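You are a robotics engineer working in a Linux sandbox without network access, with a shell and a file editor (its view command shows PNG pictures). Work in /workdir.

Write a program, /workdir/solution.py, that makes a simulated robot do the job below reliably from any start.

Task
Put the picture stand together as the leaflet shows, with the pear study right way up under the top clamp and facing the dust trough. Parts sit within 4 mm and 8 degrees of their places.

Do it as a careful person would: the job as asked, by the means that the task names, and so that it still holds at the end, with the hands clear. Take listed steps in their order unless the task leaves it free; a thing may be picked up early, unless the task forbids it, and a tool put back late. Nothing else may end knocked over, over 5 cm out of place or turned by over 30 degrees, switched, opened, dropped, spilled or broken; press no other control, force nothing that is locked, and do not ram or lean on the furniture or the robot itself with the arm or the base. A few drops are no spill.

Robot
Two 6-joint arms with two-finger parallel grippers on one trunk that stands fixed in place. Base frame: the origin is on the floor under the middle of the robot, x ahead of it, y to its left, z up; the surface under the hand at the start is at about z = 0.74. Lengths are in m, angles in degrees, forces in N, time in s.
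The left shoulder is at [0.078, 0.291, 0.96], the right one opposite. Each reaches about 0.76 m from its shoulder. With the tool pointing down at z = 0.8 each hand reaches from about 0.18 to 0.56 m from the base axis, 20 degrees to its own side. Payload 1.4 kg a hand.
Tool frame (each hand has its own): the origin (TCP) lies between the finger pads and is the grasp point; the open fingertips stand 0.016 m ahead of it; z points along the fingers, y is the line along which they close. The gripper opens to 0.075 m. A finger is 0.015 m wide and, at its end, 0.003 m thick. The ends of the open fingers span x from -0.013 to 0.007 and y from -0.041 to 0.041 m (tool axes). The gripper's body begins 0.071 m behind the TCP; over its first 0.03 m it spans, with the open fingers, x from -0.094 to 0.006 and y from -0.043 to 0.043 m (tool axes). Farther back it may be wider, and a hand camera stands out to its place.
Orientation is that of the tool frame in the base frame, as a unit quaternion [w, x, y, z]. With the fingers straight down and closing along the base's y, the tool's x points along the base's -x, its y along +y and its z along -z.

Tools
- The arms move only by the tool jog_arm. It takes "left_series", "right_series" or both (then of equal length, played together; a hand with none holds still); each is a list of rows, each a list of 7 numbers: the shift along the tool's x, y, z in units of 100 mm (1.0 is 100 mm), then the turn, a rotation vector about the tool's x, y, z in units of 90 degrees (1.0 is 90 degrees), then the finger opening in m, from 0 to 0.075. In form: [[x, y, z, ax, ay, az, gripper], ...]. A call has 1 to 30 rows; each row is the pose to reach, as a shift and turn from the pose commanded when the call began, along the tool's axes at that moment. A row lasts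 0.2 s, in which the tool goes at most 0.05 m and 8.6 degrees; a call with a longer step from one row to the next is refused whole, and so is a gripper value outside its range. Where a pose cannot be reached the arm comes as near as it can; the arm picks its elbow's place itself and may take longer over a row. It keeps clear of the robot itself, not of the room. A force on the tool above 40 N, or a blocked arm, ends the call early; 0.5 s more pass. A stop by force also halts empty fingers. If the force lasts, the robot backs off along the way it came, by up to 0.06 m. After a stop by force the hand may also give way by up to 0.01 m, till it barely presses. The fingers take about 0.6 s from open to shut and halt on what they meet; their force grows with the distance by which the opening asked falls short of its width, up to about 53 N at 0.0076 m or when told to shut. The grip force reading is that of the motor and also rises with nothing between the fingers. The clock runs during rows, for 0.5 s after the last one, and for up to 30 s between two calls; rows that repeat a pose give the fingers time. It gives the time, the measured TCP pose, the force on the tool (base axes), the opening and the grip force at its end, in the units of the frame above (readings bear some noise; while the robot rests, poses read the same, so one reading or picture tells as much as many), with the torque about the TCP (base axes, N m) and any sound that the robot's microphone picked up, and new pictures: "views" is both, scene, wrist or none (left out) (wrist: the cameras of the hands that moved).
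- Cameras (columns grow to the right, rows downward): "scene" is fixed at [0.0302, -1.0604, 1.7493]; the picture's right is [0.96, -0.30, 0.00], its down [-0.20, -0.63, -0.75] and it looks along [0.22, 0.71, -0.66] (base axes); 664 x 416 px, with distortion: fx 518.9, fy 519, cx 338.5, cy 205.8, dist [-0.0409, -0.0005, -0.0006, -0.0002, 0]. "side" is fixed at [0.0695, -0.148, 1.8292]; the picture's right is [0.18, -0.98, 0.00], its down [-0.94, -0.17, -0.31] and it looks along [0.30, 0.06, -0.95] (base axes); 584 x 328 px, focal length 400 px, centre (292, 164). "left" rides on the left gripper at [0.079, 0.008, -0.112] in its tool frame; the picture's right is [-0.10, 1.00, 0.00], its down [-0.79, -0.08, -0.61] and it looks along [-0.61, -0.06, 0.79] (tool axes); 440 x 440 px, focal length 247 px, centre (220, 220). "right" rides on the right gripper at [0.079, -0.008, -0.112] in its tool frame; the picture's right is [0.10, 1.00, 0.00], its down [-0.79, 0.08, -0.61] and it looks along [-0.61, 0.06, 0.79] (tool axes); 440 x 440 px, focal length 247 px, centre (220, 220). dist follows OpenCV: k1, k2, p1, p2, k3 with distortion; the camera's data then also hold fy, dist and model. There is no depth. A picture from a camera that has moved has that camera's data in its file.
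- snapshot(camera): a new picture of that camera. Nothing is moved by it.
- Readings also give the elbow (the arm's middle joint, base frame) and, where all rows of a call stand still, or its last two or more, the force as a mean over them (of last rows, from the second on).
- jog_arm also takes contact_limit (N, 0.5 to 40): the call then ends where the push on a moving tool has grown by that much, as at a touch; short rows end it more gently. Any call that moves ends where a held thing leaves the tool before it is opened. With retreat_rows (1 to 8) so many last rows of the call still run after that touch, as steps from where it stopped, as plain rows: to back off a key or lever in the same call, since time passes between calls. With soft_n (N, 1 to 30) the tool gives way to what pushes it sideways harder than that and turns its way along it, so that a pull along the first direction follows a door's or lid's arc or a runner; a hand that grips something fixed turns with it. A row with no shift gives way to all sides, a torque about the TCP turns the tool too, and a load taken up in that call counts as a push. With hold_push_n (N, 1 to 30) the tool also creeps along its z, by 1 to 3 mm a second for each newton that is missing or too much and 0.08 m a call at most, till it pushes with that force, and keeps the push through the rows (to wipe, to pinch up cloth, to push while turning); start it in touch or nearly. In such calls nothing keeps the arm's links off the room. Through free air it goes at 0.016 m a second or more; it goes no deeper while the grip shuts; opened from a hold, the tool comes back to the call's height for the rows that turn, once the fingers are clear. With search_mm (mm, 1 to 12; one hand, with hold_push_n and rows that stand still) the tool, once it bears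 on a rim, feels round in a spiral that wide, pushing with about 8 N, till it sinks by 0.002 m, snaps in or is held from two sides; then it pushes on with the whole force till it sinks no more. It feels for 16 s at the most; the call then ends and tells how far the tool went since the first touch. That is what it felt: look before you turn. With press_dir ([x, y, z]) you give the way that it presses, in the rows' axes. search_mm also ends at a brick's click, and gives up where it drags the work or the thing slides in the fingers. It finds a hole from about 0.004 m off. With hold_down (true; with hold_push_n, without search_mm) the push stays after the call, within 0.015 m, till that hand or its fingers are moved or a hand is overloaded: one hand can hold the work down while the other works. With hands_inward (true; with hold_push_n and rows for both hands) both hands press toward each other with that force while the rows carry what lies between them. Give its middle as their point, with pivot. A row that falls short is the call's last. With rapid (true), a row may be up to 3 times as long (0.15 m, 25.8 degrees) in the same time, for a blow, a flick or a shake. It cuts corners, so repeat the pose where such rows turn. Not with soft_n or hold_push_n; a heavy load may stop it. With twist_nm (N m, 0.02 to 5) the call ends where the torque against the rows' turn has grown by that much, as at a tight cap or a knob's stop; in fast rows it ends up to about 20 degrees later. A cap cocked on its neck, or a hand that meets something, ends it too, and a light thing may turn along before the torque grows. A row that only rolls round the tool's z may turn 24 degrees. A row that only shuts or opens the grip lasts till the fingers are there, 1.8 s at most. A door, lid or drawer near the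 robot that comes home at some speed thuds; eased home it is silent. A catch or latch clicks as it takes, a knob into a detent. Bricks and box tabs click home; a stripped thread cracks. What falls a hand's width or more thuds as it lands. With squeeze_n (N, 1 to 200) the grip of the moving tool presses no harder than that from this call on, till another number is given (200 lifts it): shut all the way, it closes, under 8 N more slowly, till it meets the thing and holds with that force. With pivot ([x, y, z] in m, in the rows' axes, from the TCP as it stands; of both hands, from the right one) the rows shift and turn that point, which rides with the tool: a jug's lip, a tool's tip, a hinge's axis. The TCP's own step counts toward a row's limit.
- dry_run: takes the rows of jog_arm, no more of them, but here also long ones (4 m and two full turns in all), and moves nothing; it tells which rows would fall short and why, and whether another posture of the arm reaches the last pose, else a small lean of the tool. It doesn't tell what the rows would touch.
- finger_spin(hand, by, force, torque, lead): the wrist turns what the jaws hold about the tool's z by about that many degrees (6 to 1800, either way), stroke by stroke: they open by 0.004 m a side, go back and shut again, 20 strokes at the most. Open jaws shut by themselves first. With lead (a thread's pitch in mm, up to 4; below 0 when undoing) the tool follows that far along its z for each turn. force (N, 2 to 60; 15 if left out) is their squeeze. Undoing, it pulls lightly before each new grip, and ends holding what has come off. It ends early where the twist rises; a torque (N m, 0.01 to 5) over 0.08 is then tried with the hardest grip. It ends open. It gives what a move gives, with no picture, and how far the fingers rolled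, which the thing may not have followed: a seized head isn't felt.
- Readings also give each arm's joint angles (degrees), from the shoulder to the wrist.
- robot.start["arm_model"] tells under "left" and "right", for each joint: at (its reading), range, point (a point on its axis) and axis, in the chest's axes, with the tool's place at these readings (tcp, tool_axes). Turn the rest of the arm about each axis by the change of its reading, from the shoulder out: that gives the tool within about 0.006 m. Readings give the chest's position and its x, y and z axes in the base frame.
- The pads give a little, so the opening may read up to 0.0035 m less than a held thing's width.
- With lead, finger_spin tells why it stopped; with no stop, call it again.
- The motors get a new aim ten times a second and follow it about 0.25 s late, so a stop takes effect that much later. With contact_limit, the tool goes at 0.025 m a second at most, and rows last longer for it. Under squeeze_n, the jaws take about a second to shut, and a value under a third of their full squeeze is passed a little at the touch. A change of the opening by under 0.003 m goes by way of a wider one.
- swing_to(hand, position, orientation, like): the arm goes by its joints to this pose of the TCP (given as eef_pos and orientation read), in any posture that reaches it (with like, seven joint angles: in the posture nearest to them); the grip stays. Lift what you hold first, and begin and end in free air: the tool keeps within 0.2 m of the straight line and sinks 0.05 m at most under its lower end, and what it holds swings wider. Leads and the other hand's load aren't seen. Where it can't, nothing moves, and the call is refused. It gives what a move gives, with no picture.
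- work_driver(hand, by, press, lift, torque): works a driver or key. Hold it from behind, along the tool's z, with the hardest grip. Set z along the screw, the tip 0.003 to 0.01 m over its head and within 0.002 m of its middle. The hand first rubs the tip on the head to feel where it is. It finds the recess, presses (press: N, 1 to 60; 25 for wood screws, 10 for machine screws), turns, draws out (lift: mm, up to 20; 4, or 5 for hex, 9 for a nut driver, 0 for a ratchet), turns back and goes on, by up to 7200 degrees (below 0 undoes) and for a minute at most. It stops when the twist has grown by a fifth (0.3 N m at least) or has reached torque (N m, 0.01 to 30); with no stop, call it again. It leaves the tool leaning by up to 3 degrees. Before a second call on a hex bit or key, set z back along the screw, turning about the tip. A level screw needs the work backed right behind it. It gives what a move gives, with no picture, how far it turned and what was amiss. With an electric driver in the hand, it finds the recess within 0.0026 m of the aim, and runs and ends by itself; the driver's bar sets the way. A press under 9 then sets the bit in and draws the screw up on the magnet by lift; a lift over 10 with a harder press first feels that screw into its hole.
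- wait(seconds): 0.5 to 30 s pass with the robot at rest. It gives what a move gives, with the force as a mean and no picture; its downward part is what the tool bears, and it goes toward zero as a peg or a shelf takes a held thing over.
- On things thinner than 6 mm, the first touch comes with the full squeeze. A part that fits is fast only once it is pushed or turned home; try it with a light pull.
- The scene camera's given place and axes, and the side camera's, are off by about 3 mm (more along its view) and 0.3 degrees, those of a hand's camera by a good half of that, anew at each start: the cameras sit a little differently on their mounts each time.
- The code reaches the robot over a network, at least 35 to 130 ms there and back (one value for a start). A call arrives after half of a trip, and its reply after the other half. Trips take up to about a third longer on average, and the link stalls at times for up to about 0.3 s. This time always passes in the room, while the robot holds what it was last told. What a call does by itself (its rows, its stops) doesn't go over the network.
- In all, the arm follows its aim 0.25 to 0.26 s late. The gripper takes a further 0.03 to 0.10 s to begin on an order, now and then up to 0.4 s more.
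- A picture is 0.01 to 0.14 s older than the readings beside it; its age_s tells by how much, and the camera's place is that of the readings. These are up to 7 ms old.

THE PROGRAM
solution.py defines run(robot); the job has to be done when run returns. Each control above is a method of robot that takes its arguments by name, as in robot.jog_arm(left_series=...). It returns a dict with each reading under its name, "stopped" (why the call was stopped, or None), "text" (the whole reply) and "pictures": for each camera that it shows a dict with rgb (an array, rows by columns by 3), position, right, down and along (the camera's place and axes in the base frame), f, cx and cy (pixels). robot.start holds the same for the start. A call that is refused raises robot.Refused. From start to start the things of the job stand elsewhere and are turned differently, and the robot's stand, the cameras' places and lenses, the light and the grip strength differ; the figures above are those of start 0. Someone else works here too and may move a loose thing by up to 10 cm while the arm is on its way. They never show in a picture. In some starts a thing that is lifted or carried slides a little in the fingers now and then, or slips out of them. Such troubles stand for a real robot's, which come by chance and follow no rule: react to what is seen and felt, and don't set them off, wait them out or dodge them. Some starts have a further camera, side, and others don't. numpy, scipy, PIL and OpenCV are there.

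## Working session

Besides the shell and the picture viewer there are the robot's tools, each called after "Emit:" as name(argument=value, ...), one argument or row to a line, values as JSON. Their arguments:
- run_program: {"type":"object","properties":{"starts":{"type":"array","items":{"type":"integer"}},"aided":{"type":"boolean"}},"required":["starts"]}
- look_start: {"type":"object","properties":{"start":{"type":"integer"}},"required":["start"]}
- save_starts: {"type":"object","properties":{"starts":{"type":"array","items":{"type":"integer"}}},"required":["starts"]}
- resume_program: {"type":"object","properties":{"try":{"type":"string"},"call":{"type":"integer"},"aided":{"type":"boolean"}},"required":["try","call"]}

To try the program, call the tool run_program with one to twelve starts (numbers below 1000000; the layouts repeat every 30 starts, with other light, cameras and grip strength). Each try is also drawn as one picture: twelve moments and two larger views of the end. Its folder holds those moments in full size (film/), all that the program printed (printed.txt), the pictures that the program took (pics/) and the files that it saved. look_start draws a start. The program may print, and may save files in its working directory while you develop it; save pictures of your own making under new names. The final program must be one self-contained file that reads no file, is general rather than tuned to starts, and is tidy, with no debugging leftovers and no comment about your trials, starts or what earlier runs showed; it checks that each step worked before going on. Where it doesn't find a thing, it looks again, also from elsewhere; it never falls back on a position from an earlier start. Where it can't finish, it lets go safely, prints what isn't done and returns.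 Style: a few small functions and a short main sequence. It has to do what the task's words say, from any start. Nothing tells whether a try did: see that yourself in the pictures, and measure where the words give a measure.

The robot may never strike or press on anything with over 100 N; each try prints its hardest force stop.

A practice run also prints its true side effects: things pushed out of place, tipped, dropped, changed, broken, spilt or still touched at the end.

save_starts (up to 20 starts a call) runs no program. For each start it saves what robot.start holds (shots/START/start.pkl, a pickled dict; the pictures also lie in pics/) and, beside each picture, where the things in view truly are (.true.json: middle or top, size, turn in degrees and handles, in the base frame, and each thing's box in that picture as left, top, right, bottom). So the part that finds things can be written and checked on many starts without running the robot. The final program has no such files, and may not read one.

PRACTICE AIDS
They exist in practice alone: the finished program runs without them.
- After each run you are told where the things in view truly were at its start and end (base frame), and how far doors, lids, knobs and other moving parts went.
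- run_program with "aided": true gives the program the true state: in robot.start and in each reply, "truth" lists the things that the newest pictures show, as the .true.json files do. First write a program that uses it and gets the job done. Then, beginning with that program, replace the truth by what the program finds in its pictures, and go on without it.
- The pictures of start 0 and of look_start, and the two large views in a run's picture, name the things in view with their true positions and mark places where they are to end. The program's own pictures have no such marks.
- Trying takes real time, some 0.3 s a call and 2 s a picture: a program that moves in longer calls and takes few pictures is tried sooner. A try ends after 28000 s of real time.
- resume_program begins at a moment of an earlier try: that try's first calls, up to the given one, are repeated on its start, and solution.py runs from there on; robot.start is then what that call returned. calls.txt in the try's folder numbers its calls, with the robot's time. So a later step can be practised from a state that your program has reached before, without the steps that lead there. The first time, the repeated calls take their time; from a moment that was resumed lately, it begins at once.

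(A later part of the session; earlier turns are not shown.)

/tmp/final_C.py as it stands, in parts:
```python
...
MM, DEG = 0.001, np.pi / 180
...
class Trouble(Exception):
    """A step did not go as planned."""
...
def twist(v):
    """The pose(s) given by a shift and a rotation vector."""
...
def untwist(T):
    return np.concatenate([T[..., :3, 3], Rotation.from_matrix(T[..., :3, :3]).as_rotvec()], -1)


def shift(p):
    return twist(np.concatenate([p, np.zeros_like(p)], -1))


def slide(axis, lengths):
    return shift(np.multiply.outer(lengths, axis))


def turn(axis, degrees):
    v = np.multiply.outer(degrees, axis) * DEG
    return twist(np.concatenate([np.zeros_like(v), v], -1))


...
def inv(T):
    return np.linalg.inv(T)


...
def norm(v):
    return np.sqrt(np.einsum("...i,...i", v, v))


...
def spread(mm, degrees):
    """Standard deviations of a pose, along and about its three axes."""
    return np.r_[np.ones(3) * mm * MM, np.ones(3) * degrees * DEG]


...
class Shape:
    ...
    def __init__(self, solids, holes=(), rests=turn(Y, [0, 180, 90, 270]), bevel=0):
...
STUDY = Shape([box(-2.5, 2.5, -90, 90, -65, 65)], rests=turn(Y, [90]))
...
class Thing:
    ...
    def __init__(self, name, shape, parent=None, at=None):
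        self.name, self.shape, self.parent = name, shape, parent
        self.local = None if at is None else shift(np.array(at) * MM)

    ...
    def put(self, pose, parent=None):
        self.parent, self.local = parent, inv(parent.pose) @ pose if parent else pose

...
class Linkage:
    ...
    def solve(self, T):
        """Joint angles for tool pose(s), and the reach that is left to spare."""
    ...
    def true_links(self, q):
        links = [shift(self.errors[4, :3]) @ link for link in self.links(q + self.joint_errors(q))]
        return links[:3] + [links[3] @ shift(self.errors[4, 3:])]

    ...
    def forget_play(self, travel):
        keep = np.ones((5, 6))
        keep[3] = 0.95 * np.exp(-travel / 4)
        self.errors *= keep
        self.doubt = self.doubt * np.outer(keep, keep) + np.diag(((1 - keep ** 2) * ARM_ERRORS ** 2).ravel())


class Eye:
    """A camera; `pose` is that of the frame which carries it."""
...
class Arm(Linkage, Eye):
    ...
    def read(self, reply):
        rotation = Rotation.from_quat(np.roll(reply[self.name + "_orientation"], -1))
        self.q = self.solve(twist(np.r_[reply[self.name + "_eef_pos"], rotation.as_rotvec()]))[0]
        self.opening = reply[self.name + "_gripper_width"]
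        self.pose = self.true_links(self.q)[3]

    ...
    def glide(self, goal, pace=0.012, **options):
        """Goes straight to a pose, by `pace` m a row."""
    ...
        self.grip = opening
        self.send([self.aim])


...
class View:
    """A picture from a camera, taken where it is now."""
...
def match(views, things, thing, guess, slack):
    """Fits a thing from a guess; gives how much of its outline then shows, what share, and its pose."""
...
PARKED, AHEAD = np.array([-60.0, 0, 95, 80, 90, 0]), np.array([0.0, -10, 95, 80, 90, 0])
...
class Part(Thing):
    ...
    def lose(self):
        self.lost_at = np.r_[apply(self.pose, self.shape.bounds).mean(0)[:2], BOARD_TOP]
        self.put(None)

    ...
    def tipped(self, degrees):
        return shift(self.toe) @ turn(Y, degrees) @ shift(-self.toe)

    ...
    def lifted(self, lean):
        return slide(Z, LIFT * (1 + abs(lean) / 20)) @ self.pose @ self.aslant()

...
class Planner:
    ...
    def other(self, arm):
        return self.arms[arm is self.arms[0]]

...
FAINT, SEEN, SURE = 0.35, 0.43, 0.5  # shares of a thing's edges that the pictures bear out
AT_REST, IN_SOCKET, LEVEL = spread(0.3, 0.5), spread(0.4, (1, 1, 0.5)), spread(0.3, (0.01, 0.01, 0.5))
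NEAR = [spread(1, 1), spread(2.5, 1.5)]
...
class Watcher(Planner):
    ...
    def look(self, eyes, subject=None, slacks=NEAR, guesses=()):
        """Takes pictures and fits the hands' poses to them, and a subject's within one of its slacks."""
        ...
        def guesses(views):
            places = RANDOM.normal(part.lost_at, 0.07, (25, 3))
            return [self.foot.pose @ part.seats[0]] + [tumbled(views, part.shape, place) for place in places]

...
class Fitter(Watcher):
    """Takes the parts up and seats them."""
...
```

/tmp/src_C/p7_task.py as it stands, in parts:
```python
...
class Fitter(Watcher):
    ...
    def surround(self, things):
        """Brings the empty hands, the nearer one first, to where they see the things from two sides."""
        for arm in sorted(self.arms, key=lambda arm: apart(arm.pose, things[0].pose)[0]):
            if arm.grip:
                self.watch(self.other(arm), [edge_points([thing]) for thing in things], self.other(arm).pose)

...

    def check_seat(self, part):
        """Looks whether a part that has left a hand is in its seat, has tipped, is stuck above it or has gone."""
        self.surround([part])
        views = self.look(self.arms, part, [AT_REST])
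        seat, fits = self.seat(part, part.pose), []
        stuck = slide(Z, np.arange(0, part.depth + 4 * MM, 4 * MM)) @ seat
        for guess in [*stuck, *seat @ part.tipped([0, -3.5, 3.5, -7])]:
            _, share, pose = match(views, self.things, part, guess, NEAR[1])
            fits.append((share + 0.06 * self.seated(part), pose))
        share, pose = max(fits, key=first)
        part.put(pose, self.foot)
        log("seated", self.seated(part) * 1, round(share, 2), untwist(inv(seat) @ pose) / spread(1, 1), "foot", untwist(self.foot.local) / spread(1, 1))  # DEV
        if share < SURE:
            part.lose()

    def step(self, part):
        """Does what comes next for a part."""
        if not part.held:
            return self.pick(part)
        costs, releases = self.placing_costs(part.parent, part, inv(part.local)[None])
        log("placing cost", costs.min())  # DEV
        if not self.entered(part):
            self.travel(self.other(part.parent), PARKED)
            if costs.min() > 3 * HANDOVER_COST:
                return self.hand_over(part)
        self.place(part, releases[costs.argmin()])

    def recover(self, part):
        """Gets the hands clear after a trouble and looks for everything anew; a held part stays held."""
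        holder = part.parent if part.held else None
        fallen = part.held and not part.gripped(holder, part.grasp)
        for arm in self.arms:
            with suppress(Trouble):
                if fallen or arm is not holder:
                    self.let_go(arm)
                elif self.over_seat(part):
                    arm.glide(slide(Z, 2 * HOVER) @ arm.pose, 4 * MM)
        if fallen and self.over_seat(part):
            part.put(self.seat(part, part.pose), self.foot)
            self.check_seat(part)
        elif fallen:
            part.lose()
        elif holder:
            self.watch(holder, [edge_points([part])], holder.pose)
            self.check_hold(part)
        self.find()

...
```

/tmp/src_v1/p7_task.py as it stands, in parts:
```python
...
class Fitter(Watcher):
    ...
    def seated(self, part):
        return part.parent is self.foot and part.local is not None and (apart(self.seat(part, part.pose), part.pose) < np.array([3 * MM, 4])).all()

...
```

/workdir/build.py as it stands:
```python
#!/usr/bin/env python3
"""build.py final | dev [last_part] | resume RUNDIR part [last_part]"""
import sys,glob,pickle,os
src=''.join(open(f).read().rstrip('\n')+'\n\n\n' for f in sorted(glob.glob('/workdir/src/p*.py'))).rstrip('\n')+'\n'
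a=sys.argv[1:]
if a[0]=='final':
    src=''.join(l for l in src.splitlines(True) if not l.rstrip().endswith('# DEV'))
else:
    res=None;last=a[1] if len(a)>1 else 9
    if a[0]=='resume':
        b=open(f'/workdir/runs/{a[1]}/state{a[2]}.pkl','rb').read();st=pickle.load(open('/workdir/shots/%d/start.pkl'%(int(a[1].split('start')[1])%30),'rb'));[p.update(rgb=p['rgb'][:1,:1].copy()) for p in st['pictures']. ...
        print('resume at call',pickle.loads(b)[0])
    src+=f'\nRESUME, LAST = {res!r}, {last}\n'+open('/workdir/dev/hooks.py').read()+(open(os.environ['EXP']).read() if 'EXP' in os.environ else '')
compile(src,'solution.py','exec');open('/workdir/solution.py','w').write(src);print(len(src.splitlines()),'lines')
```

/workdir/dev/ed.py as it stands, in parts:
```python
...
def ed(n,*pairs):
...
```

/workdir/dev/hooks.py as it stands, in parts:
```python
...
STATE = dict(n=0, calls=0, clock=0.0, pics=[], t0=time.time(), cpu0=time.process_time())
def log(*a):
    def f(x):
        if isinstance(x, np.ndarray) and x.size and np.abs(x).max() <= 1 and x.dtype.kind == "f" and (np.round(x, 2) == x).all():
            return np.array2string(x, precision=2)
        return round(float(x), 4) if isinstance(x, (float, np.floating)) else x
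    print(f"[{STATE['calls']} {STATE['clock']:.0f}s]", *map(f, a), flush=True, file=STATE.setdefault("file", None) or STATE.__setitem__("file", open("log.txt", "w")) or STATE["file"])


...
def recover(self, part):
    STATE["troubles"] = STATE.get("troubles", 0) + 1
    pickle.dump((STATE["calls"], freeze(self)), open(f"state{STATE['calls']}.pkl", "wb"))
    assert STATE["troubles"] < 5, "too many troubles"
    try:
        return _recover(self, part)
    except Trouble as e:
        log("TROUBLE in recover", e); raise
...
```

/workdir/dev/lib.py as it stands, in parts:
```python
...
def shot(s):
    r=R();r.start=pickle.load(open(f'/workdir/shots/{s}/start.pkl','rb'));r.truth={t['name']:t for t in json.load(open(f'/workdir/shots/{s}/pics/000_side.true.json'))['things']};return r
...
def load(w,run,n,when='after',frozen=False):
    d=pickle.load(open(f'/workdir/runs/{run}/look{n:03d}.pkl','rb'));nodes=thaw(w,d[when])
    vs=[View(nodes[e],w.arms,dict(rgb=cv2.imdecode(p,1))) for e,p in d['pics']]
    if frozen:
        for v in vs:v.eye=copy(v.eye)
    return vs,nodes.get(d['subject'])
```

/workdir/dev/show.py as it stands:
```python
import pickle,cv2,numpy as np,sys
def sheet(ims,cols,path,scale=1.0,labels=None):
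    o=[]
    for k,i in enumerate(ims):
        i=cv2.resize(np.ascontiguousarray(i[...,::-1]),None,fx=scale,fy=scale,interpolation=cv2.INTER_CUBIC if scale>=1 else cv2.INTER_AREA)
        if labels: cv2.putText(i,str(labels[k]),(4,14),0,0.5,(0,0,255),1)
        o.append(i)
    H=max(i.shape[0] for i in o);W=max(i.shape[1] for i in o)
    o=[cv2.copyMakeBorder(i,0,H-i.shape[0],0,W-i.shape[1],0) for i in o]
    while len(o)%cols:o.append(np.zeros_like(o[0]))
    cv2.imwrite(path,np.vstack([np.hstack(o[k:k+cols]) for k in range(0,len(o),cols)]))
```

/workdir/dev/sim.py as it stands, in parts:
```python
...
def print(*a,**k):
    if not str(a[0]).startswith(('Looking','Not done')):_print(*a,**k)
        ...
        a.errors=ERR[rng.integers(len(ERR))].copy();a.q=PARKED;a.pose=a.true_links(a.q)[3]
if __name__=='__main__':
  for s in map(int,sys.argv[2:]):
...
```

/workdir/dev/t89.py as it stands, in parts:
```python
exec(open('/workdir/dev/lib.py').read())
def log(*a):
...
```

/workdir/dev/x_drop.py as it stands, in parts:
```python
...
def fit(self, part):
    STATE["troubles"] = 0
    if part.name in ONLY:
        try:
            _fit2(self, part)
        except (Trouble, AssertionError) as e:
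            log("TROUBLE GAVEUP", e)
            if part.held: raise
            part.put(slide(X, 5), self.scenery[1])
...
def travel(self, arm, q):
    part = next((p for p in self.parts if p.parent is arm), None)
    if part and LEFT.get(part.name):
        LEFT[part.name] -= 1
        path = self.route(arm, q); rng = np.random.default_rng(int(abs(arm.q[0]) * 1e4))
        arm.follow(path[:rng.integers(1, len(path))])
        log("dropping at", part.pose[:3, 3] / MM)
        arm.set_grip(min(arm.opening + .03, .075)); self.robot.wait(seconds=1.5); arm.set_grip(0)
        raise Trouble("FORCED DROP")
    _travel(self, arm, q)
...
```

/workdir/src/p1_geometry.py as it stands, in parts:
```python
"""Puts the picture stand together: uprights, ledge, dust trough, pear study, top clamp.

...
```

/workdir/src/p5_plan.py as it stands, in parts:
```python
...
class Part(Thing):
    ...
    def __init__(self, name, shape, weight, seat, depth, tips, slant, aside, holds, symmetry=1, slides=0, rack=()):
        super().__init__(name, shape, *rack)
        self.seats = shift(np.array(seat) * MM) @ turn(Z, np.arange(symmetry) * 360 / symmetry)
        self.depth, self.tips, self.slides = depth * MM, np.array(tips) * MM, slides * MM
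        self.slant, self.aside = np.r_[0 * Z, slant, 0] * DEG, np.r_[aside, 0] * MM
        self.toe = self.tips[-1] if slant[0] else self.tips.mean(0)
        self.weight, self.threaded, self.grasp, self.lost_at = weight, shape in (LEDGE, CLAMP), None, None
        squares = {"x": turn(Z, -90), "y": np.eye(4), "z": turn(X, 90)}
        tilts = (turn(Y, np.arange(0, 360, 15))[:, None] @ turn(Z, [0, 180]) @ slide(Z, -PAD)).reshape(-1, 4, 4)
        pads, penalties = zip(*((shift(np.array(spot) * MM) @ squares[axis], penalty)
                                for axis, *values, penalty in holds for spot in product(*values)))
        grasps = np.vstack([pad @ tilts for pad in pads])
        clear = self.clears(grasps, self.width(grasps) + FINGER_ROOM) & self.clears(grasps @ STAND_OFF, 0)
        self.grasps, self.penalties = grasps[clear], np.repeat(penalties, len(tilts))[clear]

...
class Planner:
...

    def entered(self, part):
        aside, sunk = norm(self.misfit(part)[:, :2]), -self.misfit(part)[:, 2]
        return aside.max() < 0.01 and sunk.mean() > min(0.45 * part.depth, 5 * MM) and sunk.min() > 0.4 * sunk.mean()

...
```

```bash
cd /workdir && cat > dev/t91.py <<'E'
"""replay a final build's pictures"""
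exec(open('/workdir/dev/lib.py').read())
W=Fitter(shot(150));W.board.put(shift(np.array([.413,-.15,.75])))
for p in W.parts[:4]:p.put(W.foot.pose@p.seats[0],W.foot);p.grasp=np.eye(4)
W.parts[5].put(W.board.pose@shift(np.array([0,.26,.018])),W.board)
S=W.parts[4];RACK=S.pose;S.grasp=np.eye(4);S.lose()
def photo(n):
    f=glob.glob(f'runs/043_start150/pics/{n}_*.png')[0];name=f[:-4].split('_')[-1];j=json.load(open(f[:-3]+'json'));j['rgb']=cv2.imread(f)[...,::-1]
    eye=W.scene
    if name!='scene':
        eye=W.arms[name=='right'];eye.q=eye.solve(Eye(name,j).pose@inv(eye.mount))[0];eye.opening=.075;eye.forget_play(99);eye.pose=eye.true_links(eye.q)[3]
        o=W.other(eye);o.q=PARKED;o.pose=o.true_links(o.q)[3]
    W.photograph=lambda e:[View(eye,W.arms,j)]
    return W.look([eye])[0]
sets=[[515,517,527,531,533],[541,546,556,560,562],[574,576,587,591,593],[723,727,737,742,744],[804,808,821,825,827]]
if __name__=='__main__':
  for n in sets[1]:photo(n)
  VS=[]
  for ns in sets:
    V=[photo(n) for n in ns];VS.append(V);twin=copy(S)
    for g in RACK@twist(np.array([[0,0,0,0,0,0],[0,0,9,5.7,0,0],[0,0,9,-5.7,0,0]])*spread(1,1)):
        sc,sh,pose=match(V,W.things+[twin],twin,g,spread((2,6,3),(2,3,.5)));print('  ',int(sc),round(sh,2),untwist(inv(RACK)@pose)/spread(1,1))
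    for v in V:v.edges={0:v.edges[0]};v.eye.robot=None;v.eye.pair=None
  pickle.dump(VS,open('/tmp/vs150.pkl','wb'))
E
./py dev/t91.py
```

```text
orient left [0.77] [-0.88 -0.13 -2.53 -1.19 -0.98  1.28]
orient left [0.81] [ 2.51  1.31  2.08 -0.24  0.45 -0.04]
orient right [0.76] [-4.8   5.38 -0.23  3.42 -2.47  5.48]
orient right [0.77] [-2.23 -1.21 -1.48  0.54 -0.4  -0.29]
orient scene [0.83] [-0.59  0.36 -1.66 -0.01 -0.28 -0.19]
orient left [0.79] [ 1.32  3.33  4.84 -1.03 -0.72  0.47]
orient left [0.82] [ 0.35  0.96  0.57 -0.13 -0.01  0.15]
orient right [0.7] [-1.49 -0.19  4.    0.4   0.01  0.7 ]
orient right [0.71] [-3.66  3.32 -3.37  0.21 -0.    0.11]
orient scene [0.81] [-0.17 -0.1  -0.37 -0.    0.   -0.  ]
   85 0.63 [ 0.18 -9.82  2.11 -3.63  2.82  0.04]
   77 0.61 [-1.15 -8.51  2.2  -2.92  3.29 -0.05]
   148 0.76 [-0.16 -8.88  9.46 -6.14 -0.02 -0.06]
orient left [0.76] [ 0.02  0.21  0.12 -0.   -0.25 -0.01]
orient left [0.81] [ 0.03 -0.54  0.12  0.19 -0.05 -0.1 ]
orient right [0.78] [0.97 0.15 0.43 0.15 0.09 0.24]
orient right [0.77] [-0.71 -0.2  -0.49  0.08 -0.05 -0.29]
orient scene [0.83] [ 0.37  0.31  0.4   0.   -0.01 -0.01]
   91 0.8 [ 0.15 -9.3   7.75 -6.    0.35 -0.15]
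   56 0.66 [-0.18 -9.95  2.8  -3.97  2.09  0.1 ]
   86 0.79 [ 0.14 -9.19  8.29 -6.18 -0.03 -0.3 ]
orient left [0.73] [-2.8  -0.96  4.53  0.5  -0.16  1.46]
orient left [0.77] [-0.97 -1.25  1.78  0.15 -0.04  0.11]
orient right [0.47 0.42 0.5  0.51] [-2.38  3.31 -3.39 -0.93 -0.32 -0.26]
orient right [0.62 0.62 0.63 0.63] [ 1.16  0.96 -1.47 -0.25 -0.05 -0.44]
orient scene [0.85] [ 0.77  0.23 -0.83  0.01 -0.03 -0.06]
   86 0.59 [-2.74 -0.5   5.81  0.76  0.58 -0.07]
   44 0.53 [-2.77  9.38  6.85  1.22  0.56 -0.19]
   171 0.71 [-2.38 -3.79 12.84 -4.8   0.69  0.25]
orient left [0.81] [-0.3   2.89  0.64 -0.25  0.12 -0.08]
orient left [0.87] [ 2.88  1.21 -0.87 -0.67  0.89  0.37]
orient right [0.76] [-0.55  0.92  0.27 -0.2   0.42 -0.06]
orient right [0.8] [-0.01 -0.47  0.12  0.22  0.    0.25]
orient scene [0.81] [-1.19  1.08  0.47  0.04  0.03 -0.01]
   48 0.7 [-3.15 -8.36  2.39 -5.51 -1.82  0.07]
   29 0.6 [-1.99 -4.46  4.27 -2.05 -4.02  0.84]
   49 0.71 [-3.75 -7.95  7.99 -6.43 -3.45 -0.09]
orient left [0.76] [-2.29 -1.72  3.26  0.17 -0.41 -0.06]
orient left [0.77] [-3.16  2.02  0.68 -0.11 -0.13  0.05]
orient right [0.81] [-0.58 -1.03  0.35 -0.44  0.06 -0.04]
orient right [0.76] [-0.44  0.19 -0.92  0.2  -0.05  0.04]
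orient scene [0.81] [-0.64 -0.33  0.39 -0.01  0.03  0.02]
   84 0.74 [-3.39 -7.63  7.2  -5.3  -3.55  0.17]
   58 0.65 [-3.16 -8.06  7.54 -3.31 -4.02  0.53]
   87 0.75 [-3.8  -7.35  8.97 -5.64 -3.79  0.06]
```

```bash
cd /workdir && python3 - <<'E'
import sys
sys.path.insert(0,'/workdir/dev')
from ed import ed
ed(5,'''        super().__init__(name, shape, *rack)
''','''        super().__init__(name, shape, *rack)
        self.rack = self.local
''',
'''    def entered(self, part):
''','''    def over_rack(self, part):
        return part.rack is not None and norm((part.pose - self.board.pose @ part.rack)[:2, 3]) < 0.05

    def entered(self, part):
''')
s=open('/workdir/src/p7_task.py').read()
a=s.index('    def check_seat(self, part):');b=s.index('    def step(self, part):')
ed(7,s[a:b],'''    def check_rest(self, part, guesses, slack):
        """Looks in which of some poses on its parent a part has come to rest, if in any."""
        self.surround([part])
        views, fits = self.look(self.arms, part, [AT_REST]), []
        for guess in part.parent.pose @ np.vstack(guesses):
            _, share, pose = match(views, self.things, part, guess, slack)
            fits.append((share + 0.06 * self.seated(part), pose))
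        share, pose = max(fits, key=first)
        part.put(pose, part.parent)
        log("seated", self.seated(part) * 1, round(share, 2), untwist(inv(guesses[0][0]) @ part.local) / spread(1, 1), "foot", untwist(self.foot.local) / spread(1, 1))  # DEV
        if share < SURE:
            part.lose()

    def check_seat(self, part):
        """Looks whether a part that has left a hand is in its seat, has tipped or is stuck above it."""
        seat = inv(self.foot.pose) @ self.seat(part, part.pose)
        stuck = slide(Z, np.arange(0, part.depth + 4 * MM, 4 * MM)) @ seat
        self.check_rest(part, [stuck, seat @ part.tipped([0, -3.5, 3.5, -7])], NEAR[1])

    def check_rack(self, part):
        """Looks whether a part has dropped back into its rack, wholly or with one end, or stands on it."""
        part.put(self.board.pose @ part.rack, self.board)
        raised = slide(Z, np.arange(4) * 9 * MM) @ part.rack
        self.check_rest(part, raised[:, None] @ turn(X, [0, -6, 6]), spread((2, 6, 3), (2, 3, 1)))

''',
'''        elif fallen:
''','''        elif fallen and self.over_rack(part):
            self.check_rack(part)
        elif fallen:
''')
E
cat > dev/x_rack.py <<'E'
LEFT = {"right upright": 1, "pear study": 2}
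_fit2 = Fitter.fit
def fit(self, part):
    STATE["troubles"] = 0
    if part.name in LEFT:
        try:
            _fit2(self, part)
        except (Trouble, AssertionError) as e:
            log("TROUBLE GAVEUP", e)
            if part.held: raise
            part.put(slide(X, 5), self.scenery[1])
Fitter.fit = fit
Fitter.inspect = Fitter.finish = lambda self: None
_grasp = Fitter.grasp
def grasp(arm, part, g, lean=0):
    was = part.held
    _grasp(arm, part, g, lean)
    if LEFT.get(part.name) and not was:
        LEFT[part.name] -= 1
        rng = np.random.default_rng(int(abs(arm.q[0]) * 1e4))
        t = rng.uniform(.3, .7) if LEFT[part.name] else rng.uniform(.5, 1) if part.shape is STUDY else rng.uniform(.3, .9)
        arm.glide(arm.pose @ twist(t * untwist(inv(arm.pose) @ part.lifted(lean) @ inv(part.local))), .008)
        log("dropping at", round(t * 50))
        arm.set_grip(arm.opening + .004); arm.robot.wait(seconds=1); arm.glide(arm.pose @ slide(Z, -.001))
        arm.opening += .02
        raise Trouble("FORCED DROP")
Fitter.grasp = staticmethod(grasp)
_place = Fitter.place
def place(self, part, release):
    if part.shape is STUDY:
        log("STUDY IN HAND"); raise ZeroDivisionError
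    _place(self, part, release)
Fitter.place = place
_print = print
def print(*a, **k):
    if k: _print(*a, **k)
E
./build.py final; python3 dev/lint.py; EXP=dev/x_rack.py ./build.py dev
```

```text
1705 lines
long refine 25
long send 23
1907 lines
```

Emit:
run_program(
  starts=[150,121,123,126,128,133,143,147],
  aided=true,
)

```text
start 150: the program ran to its end; ended at 727 s after 501 calls; force stops 0; side effects: stand study is still touched; picture: runs/045_start150/film.png
truly, at the start (base frame, m): square upright middle [0.518, 0.16, 0.864], turned -90.0 degrees; square upright middle [0.518, 0.07, 0.864], turned -90.0 degrees; grooved ledge middle [0.256, 0.179, 0.758], turned -89.0 degrees; small pear study middle [0.493, -0.415, 0.819], turned -90.0 degrees; top clamp middle [0.413, 0.11, 0.768], turned -90.0 degrees; dust trough middle [0.306, -0.456, 0.761], turned -54.0 degrees; stand foot middle [0.433, -0.15, 0.779], turned -90.0 degrees; picture stand work board middle [0.413, -0.15, 0.76], turned -90.0 degrees
truly, at the end (base frame, m): square upright middle [0.518, 0.16, 0.864], turned -90.0 degrees; square upright middle [0.461, -0.236, 0.882], turned -91.0 degrees; grooved ledge middle [0.256, 0.179, 0.758], turned -89.0 degrees; small pear study middle [0.368, -0.032, 1.046], turned -83.0 degrees; top clamp middle [0.413, 0.11, 0.768], turned -90.0 degrees; dust trough middle [0.306, -0.456, 0.761], turned -54.0 degrees; stand foot middle [0.432, -0.15, 0.779], turned -90.0 degrees; picture stand work board middle [0.413, -0.15, 0.76], turned -90.0 degrees; leaflet middle [0.692, -0.209, 0.873], turned -90.0 degrees

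start 121: the program ran to its end; ended at 1913 s after 1175 calls; force stops 0; side effects: stand study is still touched; picture: runs/045_start121/film.png
truly, at the start (base frame, m): square upright middle [0.568, 0.16, 0.864], turned -90.0 degrees; square upright middle [0.568, 0.07, 0.864], turned -90.0 degrees; grooved ledge middle [0.298, 0.011, 0.757], turned 93.0 degrees; small pear study middle [0.543, -0.415, 0.819], turned -90.0 degrees; top clamp middle [0.473, 0.222, 0.764], turned 178.0 degrees; dust trough middle [0.336, -0.344, 0.761], turned 103.0 degrees; stand foot middle [0.483, -0.15, 0.779], turned -90.0 degrees; picture stand work board middle [0.463, -0.15, 0.76], turned -90.0 degrees
truly, at the end (base frame, m): square upright middle [0.568, 0.16, 0.864], turned -90.0 degrees; square upright middle [0.568, 0.07, 0.864], turned -90.0 degrees; grooved ledge middle [0.298, 0.011, 0.757], turned 93.0 degrees; small pear study middle [0.289, -0.109, 0.957], turned 69.0 degrees; top clamp middle [0.473, 0.222, 0.764], turned 178.0 degrees; dust trough middle [0.336, -0.344, 0.761], turned 103.0 degrees; stand foot middle [0.483, -0.15, 0.779], turned -90.0 degrees; picture stand work board middle [0.463, -0.15, 0.76], turned -90.0 degrees

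start 123: the program ran to its end; ended at 823 s after 540 calls; force stops 0; side effects: stand study is still touched; picture: runs/045_start123/film.png
truly, at the start (base frame, m): square upright middle [0.568, 0.21, 0.864], turned -90.0 degrees; square upright middle [0.568, 0.12, 0.864], turned -90.0 degrees; grooved ledge middle [0.38, 0.226, 0.767], turned -110.0 degrees; small pear study middle [0.543, -0.365, 0.819], turned -90.0 degrees; top clamp middle [0.496, 0.244, 0.768], turned 95.0 degrees; dust trough middle [0.386, -0.335, 0.761], turned 150.0 degrees; stand foot middle [0.483, -0.1, 0.779], turned -90.0 degrees; picture stand work board middle [0.463, -0.1, 0.76], turned -90.0 degrees
truly, at the end (base frame, m): square upright middle [0.568, 0.21, 0.864], turned -90.0 degrees; square upright middle [0.512, -0.185, 0.882], turned 180.0 degrees; grooved ledge middle [0.38, 0.226, 0.767], turned -110.0 degrees; small pear study middle [0.578, -0.349, 0.822], turned -88.0 degrees; top clamp middle [0.497, 0.244, 0.768], turned 95.0 degrees; dust trough middle [0.386, -0.335, 0.761], turned 150.0 degrees; stand foot middle [0.482, -0.1, 0.779], turned -90.0 degrees; picture stand work board middle [0.463, -0.1, 0.76], turned -90.0 degrees; leaflet middle [0.768, -0.105, 0.873], turned -98.0 degrees

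start 126: the program ran to its end; ended at 1359 s after 862 calls; force stops 0; side effects: stand study is still touched; picture: runs/045_start126/film.png
truly, at the start (base frame, m): square upright middle [0.568, 0.16, 0.864], turned -90.0 degrees; square upright middle [0.568, 0.07, 0.864], turned -90.0 degrees; grooved ledge middle [0.325, 0.044, 0.765], turned 98.0 degrees; small pear study middle [0.543, -0.415, 0.819], turned -90.0 degrees; top clamp middle [0.463, 0.11, 0.768], turned -90.0 degrees; dust trough middle [0.324, -0.357, 0.761], turned 93.0 degrees; stand foot middle [0.483, -0.15, 0.779], turned -90.0 degrees; picture stand work board middle [0.463, -0.15, 0.76], turned -90.0 degrees
truly, at the end (base frame, m): square upright middle [0.568, 0.16, 0.864], turned -90.0 degrees; square upright middle [0.513, -0.235, 0.882], turned -90.0 degrees; grooved ledge middle [0.324, 0.044, 0.765], turned 98.0 degrees; small pear study middle [0.32, 0.025, 0.996], turned -44.0 degrees; top clamp middle [0.463, 0.11, 0.768], turned -90.0 degrees; dust trough middle [0.324, -0.357, 0.761], turned 94.0 degrees; stand foot middle [0.483, -0.15, 0.779], turned -90.0 degrees; picture stand work board middle [0.463, -0.15, 0.76], turned -90.0 degrees

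start 128: the program ran to its end; ended at 3168 s after 1668 calls; force stops 2, the hardest at 40 N; side effects: stand shelf on the floor; picture: runs/045_start128/film.png
truly, at the start (base frame, m): square upright middle [0.518, 0.21, 0.864], turned -90.0 degrees; square upright middle [0.518, 0.12, 0.864], turned -90.0 degrees; grooved ledge middle [0.239, 0.153, 0.756], turned -87.0 degrees; small pear study middle [0.493, -0.365, 0.819], turned -90.0 degrees; top clamp middle [0.413, 0.16, 0.768], turned -90.0 degrees; dust trough middle [0.31, -0.415, 0.761], turned -113.0 degrees; picture stand work board middle [0.413, -0.1, 0.76], turned -90.0 degrees; stand foot middle [0.433, -0.1, 0.779], turned -90.0 degrees
truly, at the end (base frame, m): square upright middle [0.414, 0.053, 0.864], turned -90.0 degrees; square upright middle [0.413, -0.037, 0.864], turned -90.0 degrees; grooved ledge middle [0.244, 0.139, 0.01], turned -78.0 degrees; small pear study middle [0.386, -0.524, 0.828], turned -90.0 degrees; top clamp middle [0.309, 0.004, 0.768], turned -90.0 degrees; dust trough middle [0.204, -0.571, 0.761], turned -114.0 degrees; stand foot middle [0.328, -0.256, 0.779], turned -90.0 degrees; picture stand work board middle [0.308, -0.256, 0.76], turned -90.0 degrees

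start 133: the program ran to its end; ended at 1062 s after 699 calls; force stops 0; side effects: stand study is still touched; picture: runs/045_start133/film.png
truly, at the start (base frame, m): square upright middle [0.568, 0.11, 0.864], turned -90.0 degrees; square upright middle [0.568, 0.02, 0.864], turned -90.0 degrees; grooved ledge middle [0.348, 0.1, 0.766], turned 103.0 degrees; small pear study middle [0.543, -0.465, 0.819], turned -90.0 degrees; top clamp middle [0.463, 0.06, 0.768], turned -90.0 degrees; dust trough middle [0.298, -0.411, 0.758], turned -97.0 degrees; stand foot middle [0.483, -0.2, 0.779], turned -90.0 degrees; picture stand work board middle [0.463, -0.2, 0.76], turned -90.0 degrees
truly, at the end (base frame, m): square upright middle [0.568, 0.11, 0.864], turned -90.0 degrees; square upright middle [0.696, 0.059, 0.749], turned 137.0 degrees; grooved ledge middle [0.348, 0.1, 0.766], turned 103.0 degrees; small pear study middle [0.411, -0.047, 0.982], turned -28.0 degrees; top clamp middle [0.463, 0.06, 0.768], turned -90.0 degrees; dust trough middle [0.298, -0.411, 0.758], turned -97.0 degrees; stand foot middle [0.483, -0.2, 0.779], turned -90.0 degrees; picture stand work board middle [0.463, -0.2, 0.76], turned -90.0 degrees

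start 143: the program ran to its end; ended at 771 s after 508 calls; force stops 0; side effects: stand study is still touched; picture: runs/045_start143/film.png
truly, at the start (base frame, m): square upright middle [0.568, 0.11, 0.864], turned -90.0 degrees; square upright middle [0.568, 0.02, 0.864], turned -90.0 degrees; grooved ledge middle [0.358, 0.15, 0.767], turned 112.0 degrees; small pear study middle [0.543, -0.465, 0.819], turned -90.0 degrees; top clamp middle [0.526, 0.186, 0.762], turned -94.0 degrees; dust trough middle [0.361, -0.362, 0.761], turned -1.0 degrees; stand foot middle [0.483, -0.2, 0.779], turned -90.0 degrees; picture stand work board middle [0.463, -0.2, 0.76], turned -90.0 degrees
truly, at the end (base frame, m): square upright middle [0.568, 0.11, 0.864], turned -90.0 degrees; square upright middle [0.51, -0.286, 0.882], turned 180.0 degrees; grooved ledge middle [0.358, 0.15, 0.767], turned 112.0 degrees; small pear study middle [0.541, -0.462, 0.884], turned -90.0 degrees; top clamp middle [0.526, 0.186, 0.762], turned -95.0 degrees; dust trough middle [0.361, -0.362, 0.761], turned -1.0 degrees; stand foot middle [0.481, -0.2, 0.779], turned -91.0 degrees; picture stand work board middle [0.463, -0.2, 0.76], turned -90.0 degrees; leaflet middle [0.774, -0.125, 0.873], turned -95.0 degrees

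start 147: the program ran to its end; ended at 1058 s after 685 calls; force stops 0; side effects: stand study is still touched; picture: runs/045_start147/film.png
truly, at the start (base frame, m): square upright middle [0.568, 0.21, 0.864], turned -90.0 degrees; square upright middle [0.568, 0.12, 0.864], turned -90.0 degrees; grooved ledge middle [0.353, 0.197, 0.766], turned -85.0 degrees; small pear study middle [0.543, -0.365, 0.819], turned -90.0 degrees; top clamp middle [0.463, 0.16, 0.768], turned -90.0 degrees; dust trough middle [0.323, -0.399, 0.761], turned 113.0 degrees; stand foot middle [0.483, -0.1, 0.779], turned -90.0 degrees; picture stand work board middle [0.463, -0.1, 0.76], turned -90.0 degrees
truly, at the end (base frame, m): square upright middle [0.568, 0.21, 0.864], turned -90.0 degrees; square upright middle [0.513, -0.185, 0.882], turned -180.0 degrees; grooved ledge middle [0.353, 0.197, 0.766], turned -85.0 degrees; small pear study middle [0.541, -0.364, 0.871], turned -90.0 degrees; top clamp middle [0.463, 0.16, 0.768], turned -90.0 degrees; dust trough middle [0.323, -0.399, 0.761], turned 113.0 degrees; stand foot middle [0.483, -0.1, 0.779], turned -90.0 degrees; picture stand work board middle [0.463, -0.1, 0.76], turned -90.0 degrees; leaflet middle [0.77, -0.049, 0.873], turned -83.0 degrees
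```

```bash
cd /workdir && ./build.py final; for r in runs/045_*; do echo "== $r"; grep -E "dropping|seated|TROUBLE|IN HAND|STOPPED|identify|end rss" $r/log.txt | cut -c1-150 | head -24; done
```

```text
1705 lines
== runs/045_start121
[36 61s] identify ledge [('', 176, 0.79), 120] [ 303.7   15.8  756.5   20.1   -1.4 -175.5]
[36 61s] identify dust trough [('', 117, 0.69), 66] [ 341.3 -339.7  757.4   -0.4    2.1   12.9]
[36 61s] identify top clamp [('', 102, 0.71), 73] [478.4 227.8 761.1 -20.2 -21.2 -89.5]
[63 121s] dropping at 20
[68 125s] TROUBLE FORCED DROP
[120 198s] identify right upright [('', 75, 0.62), 40] [ 698.3 -128.7  747.2  -88.7  -27.6  -31.7]
[148 258s] identify right upright [('', 61, 0.63), 34] [194.9 206.7 742.7  87.7  16.5 -16.3]
[180 311s] identify right upright [('', 77, 0.67), 46] [571.0  75.0 946.7   2.0 179.0   0.9]
[210 375s] identify right upright [('', 90, 0.73), 37] [ 194.8  214.9  741.2   23.6 -113.0  116.6]
[210 375s] TROUBLE no hand can take the right upright
[256 433s] identify right upright [('', 46, 0.6), 22] [ 197.9 -539.9  747.1  -27.6 -113.8 -108.0]
[290 491s] identify right upright [('', 31, 0.67), 16] [ 168.9 -371.5  928.7  175.2    1.9   11.3]
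[322 550s] identify right upright [('', 43, 0.61), 18] [ 193.8 -208.2  740.6    0.1  126.0 -128.4]
[322 550s] TROUBLE in recover the right upright is not to be seen
[322 550s] TROUBLE no hand can take the right upright
[374 620s] identify right upright [('', -17, 0.33), -5] [ 528.1 -328.5  780.7   88.4  -18.5   19.4]
[408 674s] identify right upright [('', 45, 0.64), 25] [ 197.0  159.3  749.4   15.0 -119.8  119.9]
[442 731s] identify right upright [('', 58, 0.59), 24] [ 198.2 -495.3  747.7  -17.9 -119.9 -114.8]
[442 731s] TROUBLE no hand can take the right upright
[494 804s] identify right upright [('', 34, 0.59), 13] [ 193.1 -361.5  744.4  -89.8   -3.1   -3.1]
[494 804s] TROUBLE no hand can take the right upright
[494 804s] TROUBLE GAVEUP too many troubles
[527 850s] dropping at 30
[532 854s] TROUBLE FORCED DROP
== runs/045_start123
[36 56s] identify dust trough [('', 220, 0.74), 145] [ 390.6 -339.1  759.5    0.1   -0.2 -119.4]
[36 56s] identify ledge [('', 174, 0.76), 105] [382.4 223.5 766.6   3.6   2.7 -19.3]
[36 56s] identify top clamp [('', 124, 0.85), 72] [ 498.7  241.7  767.3  -11.6   -2.2 -174.7]
[61 112s] dropping at 37
[66 116s] TROUBLE FORCED DROP
[114 178s] identify right upright [('', 152, 0.79), 103] [ 570.4  117.0  942.8 -179.8    1.7   -0.2]
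[270 415s] seated 1 0.89 [-0.1  0.4 -1.2 -0.5  0.2  0.2] foot [19.5  0.3 -1.8  0.0  0.0 -0.4]
[297 455s] dropping at 27
[302 459s] TROUBLE FORCED DROP
[325 480s] seated 0 0.43 [-0.9 14.3  6.8 -0.4  3.5 -2.4] foot [19.2  0.5 -1.3  0.0 -0.0 -0.3]
[359 538s] identify pear study [('', 202, 0.83), 129] [ 592.7 -363.5  765.8   -4.7  108.6    6.7]
[420 638s] dropping at 40
[425 642s] TROUBLE FORCED DROP
[450 670s] seated 0 0.36 [ -1.6  -2.2   5.4   3.5 -12.3   1.5] foot [19.2 -0.1 -1.0 -0.0  0.0 -0.3]
[474 707s] identify pear study [('', 177, 0.85), 133] [ 585.1 -349.6  767.3   99.4   -0.1 -149.6]
[540 823s] STUDY IN HAND
[540 823s] end rss 256 cpu 117.7418 real 943.1968
== runs/045_start126
[36 63s] identify ledge [('', 226, 0.79), 162] [ 332.8   31.9  767.0   31.3   -1.4 -169.3]
[36 63s] identify top clamp [('', 153, 0.85), 89] [470.8  97.3 768.2  -0.0   1.8   0.0]
[36 63s] identify dust trough [('', 144, 0.71), 89] [ 329.4 -369.2  759.6    0.2    7.2    3.3]
[63 120s] dropping at 34
[68 124s] TROUBLE FORCED DROP
[120 191s] identify right upright [('', 117, 0.8), 73] [576.6  57.4 783.2  -0.1  -0.5  -0.7]
[230 356s] seated 1 0.88 [-0.2 -0.0  1.1 -0.0  0.0 -0.7] foot [20.2 -0.4 -1.8 -0.0 -0.0 -0.2]
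[259 397s] dropping at 27
[264 401s] TROUBLE FORCED DROP
[287 422s] seated 0 0.27 [-0.1  6.9 19.1  0.1  1.6  0.1] foot [20.1 -0.2 -1.2 -0.0 -0.0  0.1]
[311 455s] identify pear study [('', 157, 0.84), 101] [ 473.8 -429.8  764.2   -0.4 -100.2   -0.3]
[402 608s] identify pear study [('', 248, 0.82), 144] [ 474.3 -432.5  764.2 -137.3    0.2  115.9]
[491 764s] identify pear study [('', 262, 0.89), 180] [ 473.9 -434.2  765.1    0.3   80.5   -0.0]
[582 930s] identify pear study [('', 260, 0.81), 151] [ 467.3 -479.5  764.4   -0.1   80.9   -0.3]
[637 1023s] dropping at 49
[642 1027s] TROUBLE FORCED DROP
[690 1091s] identify pear study [('', 172, 0.82), 107] [ 496.9 -494.5  769.0   -6.9   77.5    8.4]
[752 1202s] TROUBLE the pear study is the other way round
[798 1276s] TROUBLE the pear study is the other way round
[862 1359s] STUDY IN HAND
[862 1359s] end rss 259 cpu 213.835 real 1555.5574
== runs/045_start128
[30 40s] identify ledge [('', 202, 0.73), 127] [242.4 152.9 755.6  -0.1 -11.4   3.2]
[30 40s] identify top clamp [('', 141, 0.83), 83] [416.4 160.1 768.6  -0.3   1.0   0.0]
[30 40s] identify dust trough [('', 96, 0.67), 51] [ 315.3 -414.9  759.5   -1.3   -2.1  -23.0]
[55 93s] dropping at 30
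[60 97s] TROUBLE FORCED DROP
[112 163s] identify right upright [('', 3, 0.49), 1] [ 139.4 -652.3  929.2 -179.4   -0.2  -11.5]
[146 235s] identify right upright [('', 39, 0.7), 21] [149.0  57.2 752.1  87.5  24.1 -24.1]
[178 290s] identify right upright [('', 35, 0.57), 14] [439.8 241.2 750.7  85.3  -3.8   3.4]
[210 363s] identify right upright [('', 21, 0.56), 11] [ 146.9 -643.7  749.1  -14.5 -120.3 -120.0]
[240 414s] identify right upright [('', 93, 0.67), 57] [522.3 121.2 784.0  -6.0  -0.1 -91.5]
[274 486s] identify right upright [('', 36, 0.63), 15] [150.3 -49.7 742.9  89.5  -0.6   0.8]
[274 486s] TROUBLE in recover the right upright is not to be seen
[306 543s] identify right upright [('', 104, 0.73), 61] [ 532.7  131.6  943.7   -3.3 -176.4    5.7]
[372 659s] STOPPED stopped in row 19 (left hand): the held thing left the tool; the commanded pose is now the measured one
[372 659s] TROUBLE stopped in row 19 (left hand): the held thing left the tool; the commanded pose is now the measured one
[420 715s] identify right upright [('', 55, 0.73), 33] [ 195.5  223.9  753.3   -5.3  120.0 -128.7]
[458 791s] identify foot [('', 401, 0.73), 268] [399.1 -94.5 748.4   0.5   0.3   5.2]
[458 791s] identify top clamp [('', 193, 0.84), 119] [356.6 162.8 767.5  -0.2   0.6   4.9]
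[458 791s] identify dust trough [('', 109, 0.66), 61] [ 303.8 -417.8  759.3   -1.9    0.4  161.8]
[458 791s] identify right upright [('', 28, 0.62), 14] [ 474.9 -446.0  766.6  -76.8  -70.5  -60.0]
[494 868s] identify foot [('', 254, 0.64), 132] [400.2 -93.6 748.6  -0.3   0.4   4.8]
[494 868s] identify top clamp [('', 166, 0.83), 103] [357.3 164.7 767.5  -0.4   1.0   5.1]
[494 868s] identify ledge [('', 70, 0.65), 26] [ 468.5 -371.6  774.5    3.6  -99.2    3.8]
[534 956s] identify foot [('', 311, 0.68), 190] [398.7 -95.0 749.9  -0.7   0.4   4.8]
== runs/045_start133
[36 58s] identify dust trough [('', 214, 0.72), 136] [ 303.7 -394.3  757.0  -18.4   -1.6  171.7]
[36 58s] identify top clamp [('', 204, 0.88), 133] [468.1  77.3 768.5   0.2   0.9   0.1]
[36 58s] identify ledge [('', 201, 0.73), 126] [ 352.6  116.5  766.1   -2.0    4.5 -167.1]
[63 119s] dropping at 44
[68 123s] TROUBLE FORCED DROP
[118 190s] identify right upright [('', 191, 0.88), 131] [756.0 134.3 748.8  85.2 -34.0 -33.5]
[150 266s] TROUBLE no hand can take the right upright
[200 332s] TROUBLE no hand can take the right upright
[250 401s] TROUBLE no hand can take the right upright
[302 469s] TROUBLE no hand can take the right upright
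[302 469s] TROUBLE GAVEUP too many troubles
[335 514s] dropping at 32
[340 518s] TROUBLE FORCED DROP
[361 536s] seated 0 0.32 [-2.3 -1.9 21.3  2.7  1.7  1.8] foot [20.0  0.4 -1.1  0.0  0.0 -0.0]
[385 572s] identify pear study [('', 81, 0.8), 54] [ 603.0 -446.9  763.5   -1.7  108.4    1.0]
[466 711s] identify pear study [('', 99, 0.73), 64] [ 610.1 -409.7  762.5   -2.9  -73.2   -2.5]
[521 813s] dropping at 39
[526 816s] TROUBLE FORCED DROP
[549 839s] seated 0 0.31 [ 1.7  1.5 27.7  4.5  6.3  1.2] foot [19.9  0.5 -0.7 -0.0 -0.0  0.1]
[575 880s] identify pear study [('', 96, 0.77), 65] [ 609.1 -405.0  762.5 -105.7    7.2  142.8]
[631 973s] TROUBLE the pear study is the other way round
[699 1062s] STUDY IN HAND
[699 1062s] end rss 278 cpu 149.4557 real 1166.3833
== runs/045_start143
[38 62s] identify ledge [('', 279, 0.73), 165] [ 358.9  150.4  767.2   -2.0  -12.5 -157.7]
[38 62s] identify dust trough [('', 266, 0.75), 159] [ 358.0 -360.1  761.7   -2.0    2.0   88.7]
[38 62s] identify top clamp [('', 161, 0.78), 112] [525.7 184.9 762.4  -4.1  23.8  -5.5]
[65 124s] dropping at 22
[70 129s] TROUBLE FORCED DROP
[120 202s] identify right upright [('', 92, 0.73), 58] [567.2  19.8 943.9 179.9   0.1   0.3]
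[286 454s] seated 1 0.82 [-0.2  0.1  1.8  0.1  0.2 -0.1] foot [18.6  0.1 -1.2 -0.0  0.0 -0.8]
[323 506s] dropping at 33
[328 510s] TROUBLE FORCED DROP
[351 533s] seated 0 0.75 [ 0.1 -0.4 -0.9 -0.1 -0.1  0.2] foot [18.3  0.6 -0.7 -0.0 -0.0 -0.8]
[410 629s] dropping at 38
[415 634s] TROUBLE FORCED DROP
[436 652s] seated 0 0.67 [-1.0  3.8  7.0 -6.2 -0.1 -0.1] foot [18.1 -0.0 -0.6 -0.0  0.0 -0.9]
[472 716s] identify pear study [('', -109, 0.14), -10] [ 491.1 -132.3  807.1   80.7   61.3  -51.7]
[508 771s] STUDY IN HAND
[508 771s] end rss 254 cpu 96.3669 real 892.9621
== runs/045_start147
[36 59s] identify dust trough [('', 211, 0.75), 139] [ 321.7 -395.3  759.9    0.6   -0.9   22.5]
[36 59s] identify top clamp [('', 222, 0.89), 154] [462.1 163.2 768.5   0.4   1.3   0.0]
[36 59s] identify ledge [('', 254, 0.76), 183] [352.7 201.3 765.1   3.2  -3.8   5.0]
[61 122s] dropping at 29
[66 125s] TROUBLE FORCED DROP
[116 193s] identify right upright [('', 134, 0.71), 66] [687.7 -61.1 744.8 -59.0 -78.1 -71.1]
[148 264s] identify right upright [('', 38, 0.58), 14] [190.8  58.2 749.1  89.8   8.5  -8.7]
[182 323s] identify right upright [('', 79, 0.67), 42] [557.9 131.6 943.9   0.2 176.9  -4.4]
[216 397s] identify right upright [('', 63, 0.65), 31] [ 190.3 -644.4  748.2  -12.3 -121.8 -119.7]
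[250 458s] identify right upright [('', 130, 0.78), 94] [567.6 124.3 784.1  -2.5  -3.5  -1.0]
[374 650s] seated 1 0.85 [ 0.2 -0.2  0.9 -0.1 -0.1  0.3] foot [20.3 -0.1 -1.8  0.0  0.0 -0.0]
[407 694s] TROUBLE something keeps the fingers off the pear study
[490 804s] dropping at 22
[495 808s] TROUBLE FORCED DROP
[516 826s] seated 0 0.88 [-0.1  0.4  0.1 -0.1  0.0 -0.3] foot [20.2  0.6 -1.6  0.0  0.0  0.1]
[585 927s] dropping at 34
[590 931s] TROUBLE FORCED DROP
[613 953s] seated 0 0.85 [ 0.2 -0.6 -0.3  0.1 -0.1  0.2] foot [20.0  0.7 -1.2 -0.0 -0.0  0.1]
[685 1058s] STUDY IN HAND
[685 1058s] end rss 279 cpu 147.1492 real 1163.4717
== runs/045_start150
[34 53s] identify ledge [('', 223, 0.8), 123] [266.1 175.2 758.8  -0.3 -19.3   1.2]
[34 53s] identify top clamp [('', 171, 0.86), 119] [421.6 105.7 769.4  -0.2   1.2  -0.2]
[34 53s] identify dust trough [('', 132, 0.71), 75] [ 311.9 -459.6  760.8    0.5   -0.2   36.1]
[59 105s] dropping at 33
[64 109s] TROUBLE FORCED DROP
[116 180s] identify right upright [('', 101, 0.73), 73] [526.1  64.6 783.7   0.4   0.1  88.6]
[226 341s] seated 1 0.89 [-0.3 -0.2 -0.1 -0.1 -0.2 -0.6] foot [18.8 -0.0 -0.8  0.0  0.0 -0.5]
[253 381s] dropping at 16
[258 385s] TROUBLE FORCED DROP
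[283 411s] seated 0 0.8 [ 0.0  0.1 -0.1  0.2 -0.2 -0.0] foot [18.7  0.1 -0.7  0.0  0.0 -0.5]
[344 504s] dropping at 44
[349 508s] TROUBLE FORCED DROP
[370 525s] seated 0 0.35 [ 0.2 -4.9 21.8  0.6  1.0  0.3] foot [18.7  0.1 -0.6 -0.0  0.0 -0.4]
[400 577s] identify pear study [('', 98, 0.77), 61] [ 559.3 -421.3  781.5    0.1  -97.4   -0.1]
[501 727s] STUDY IN HAND
[501 727s] end rss 300 cpu 92.396 real 844.6487
```

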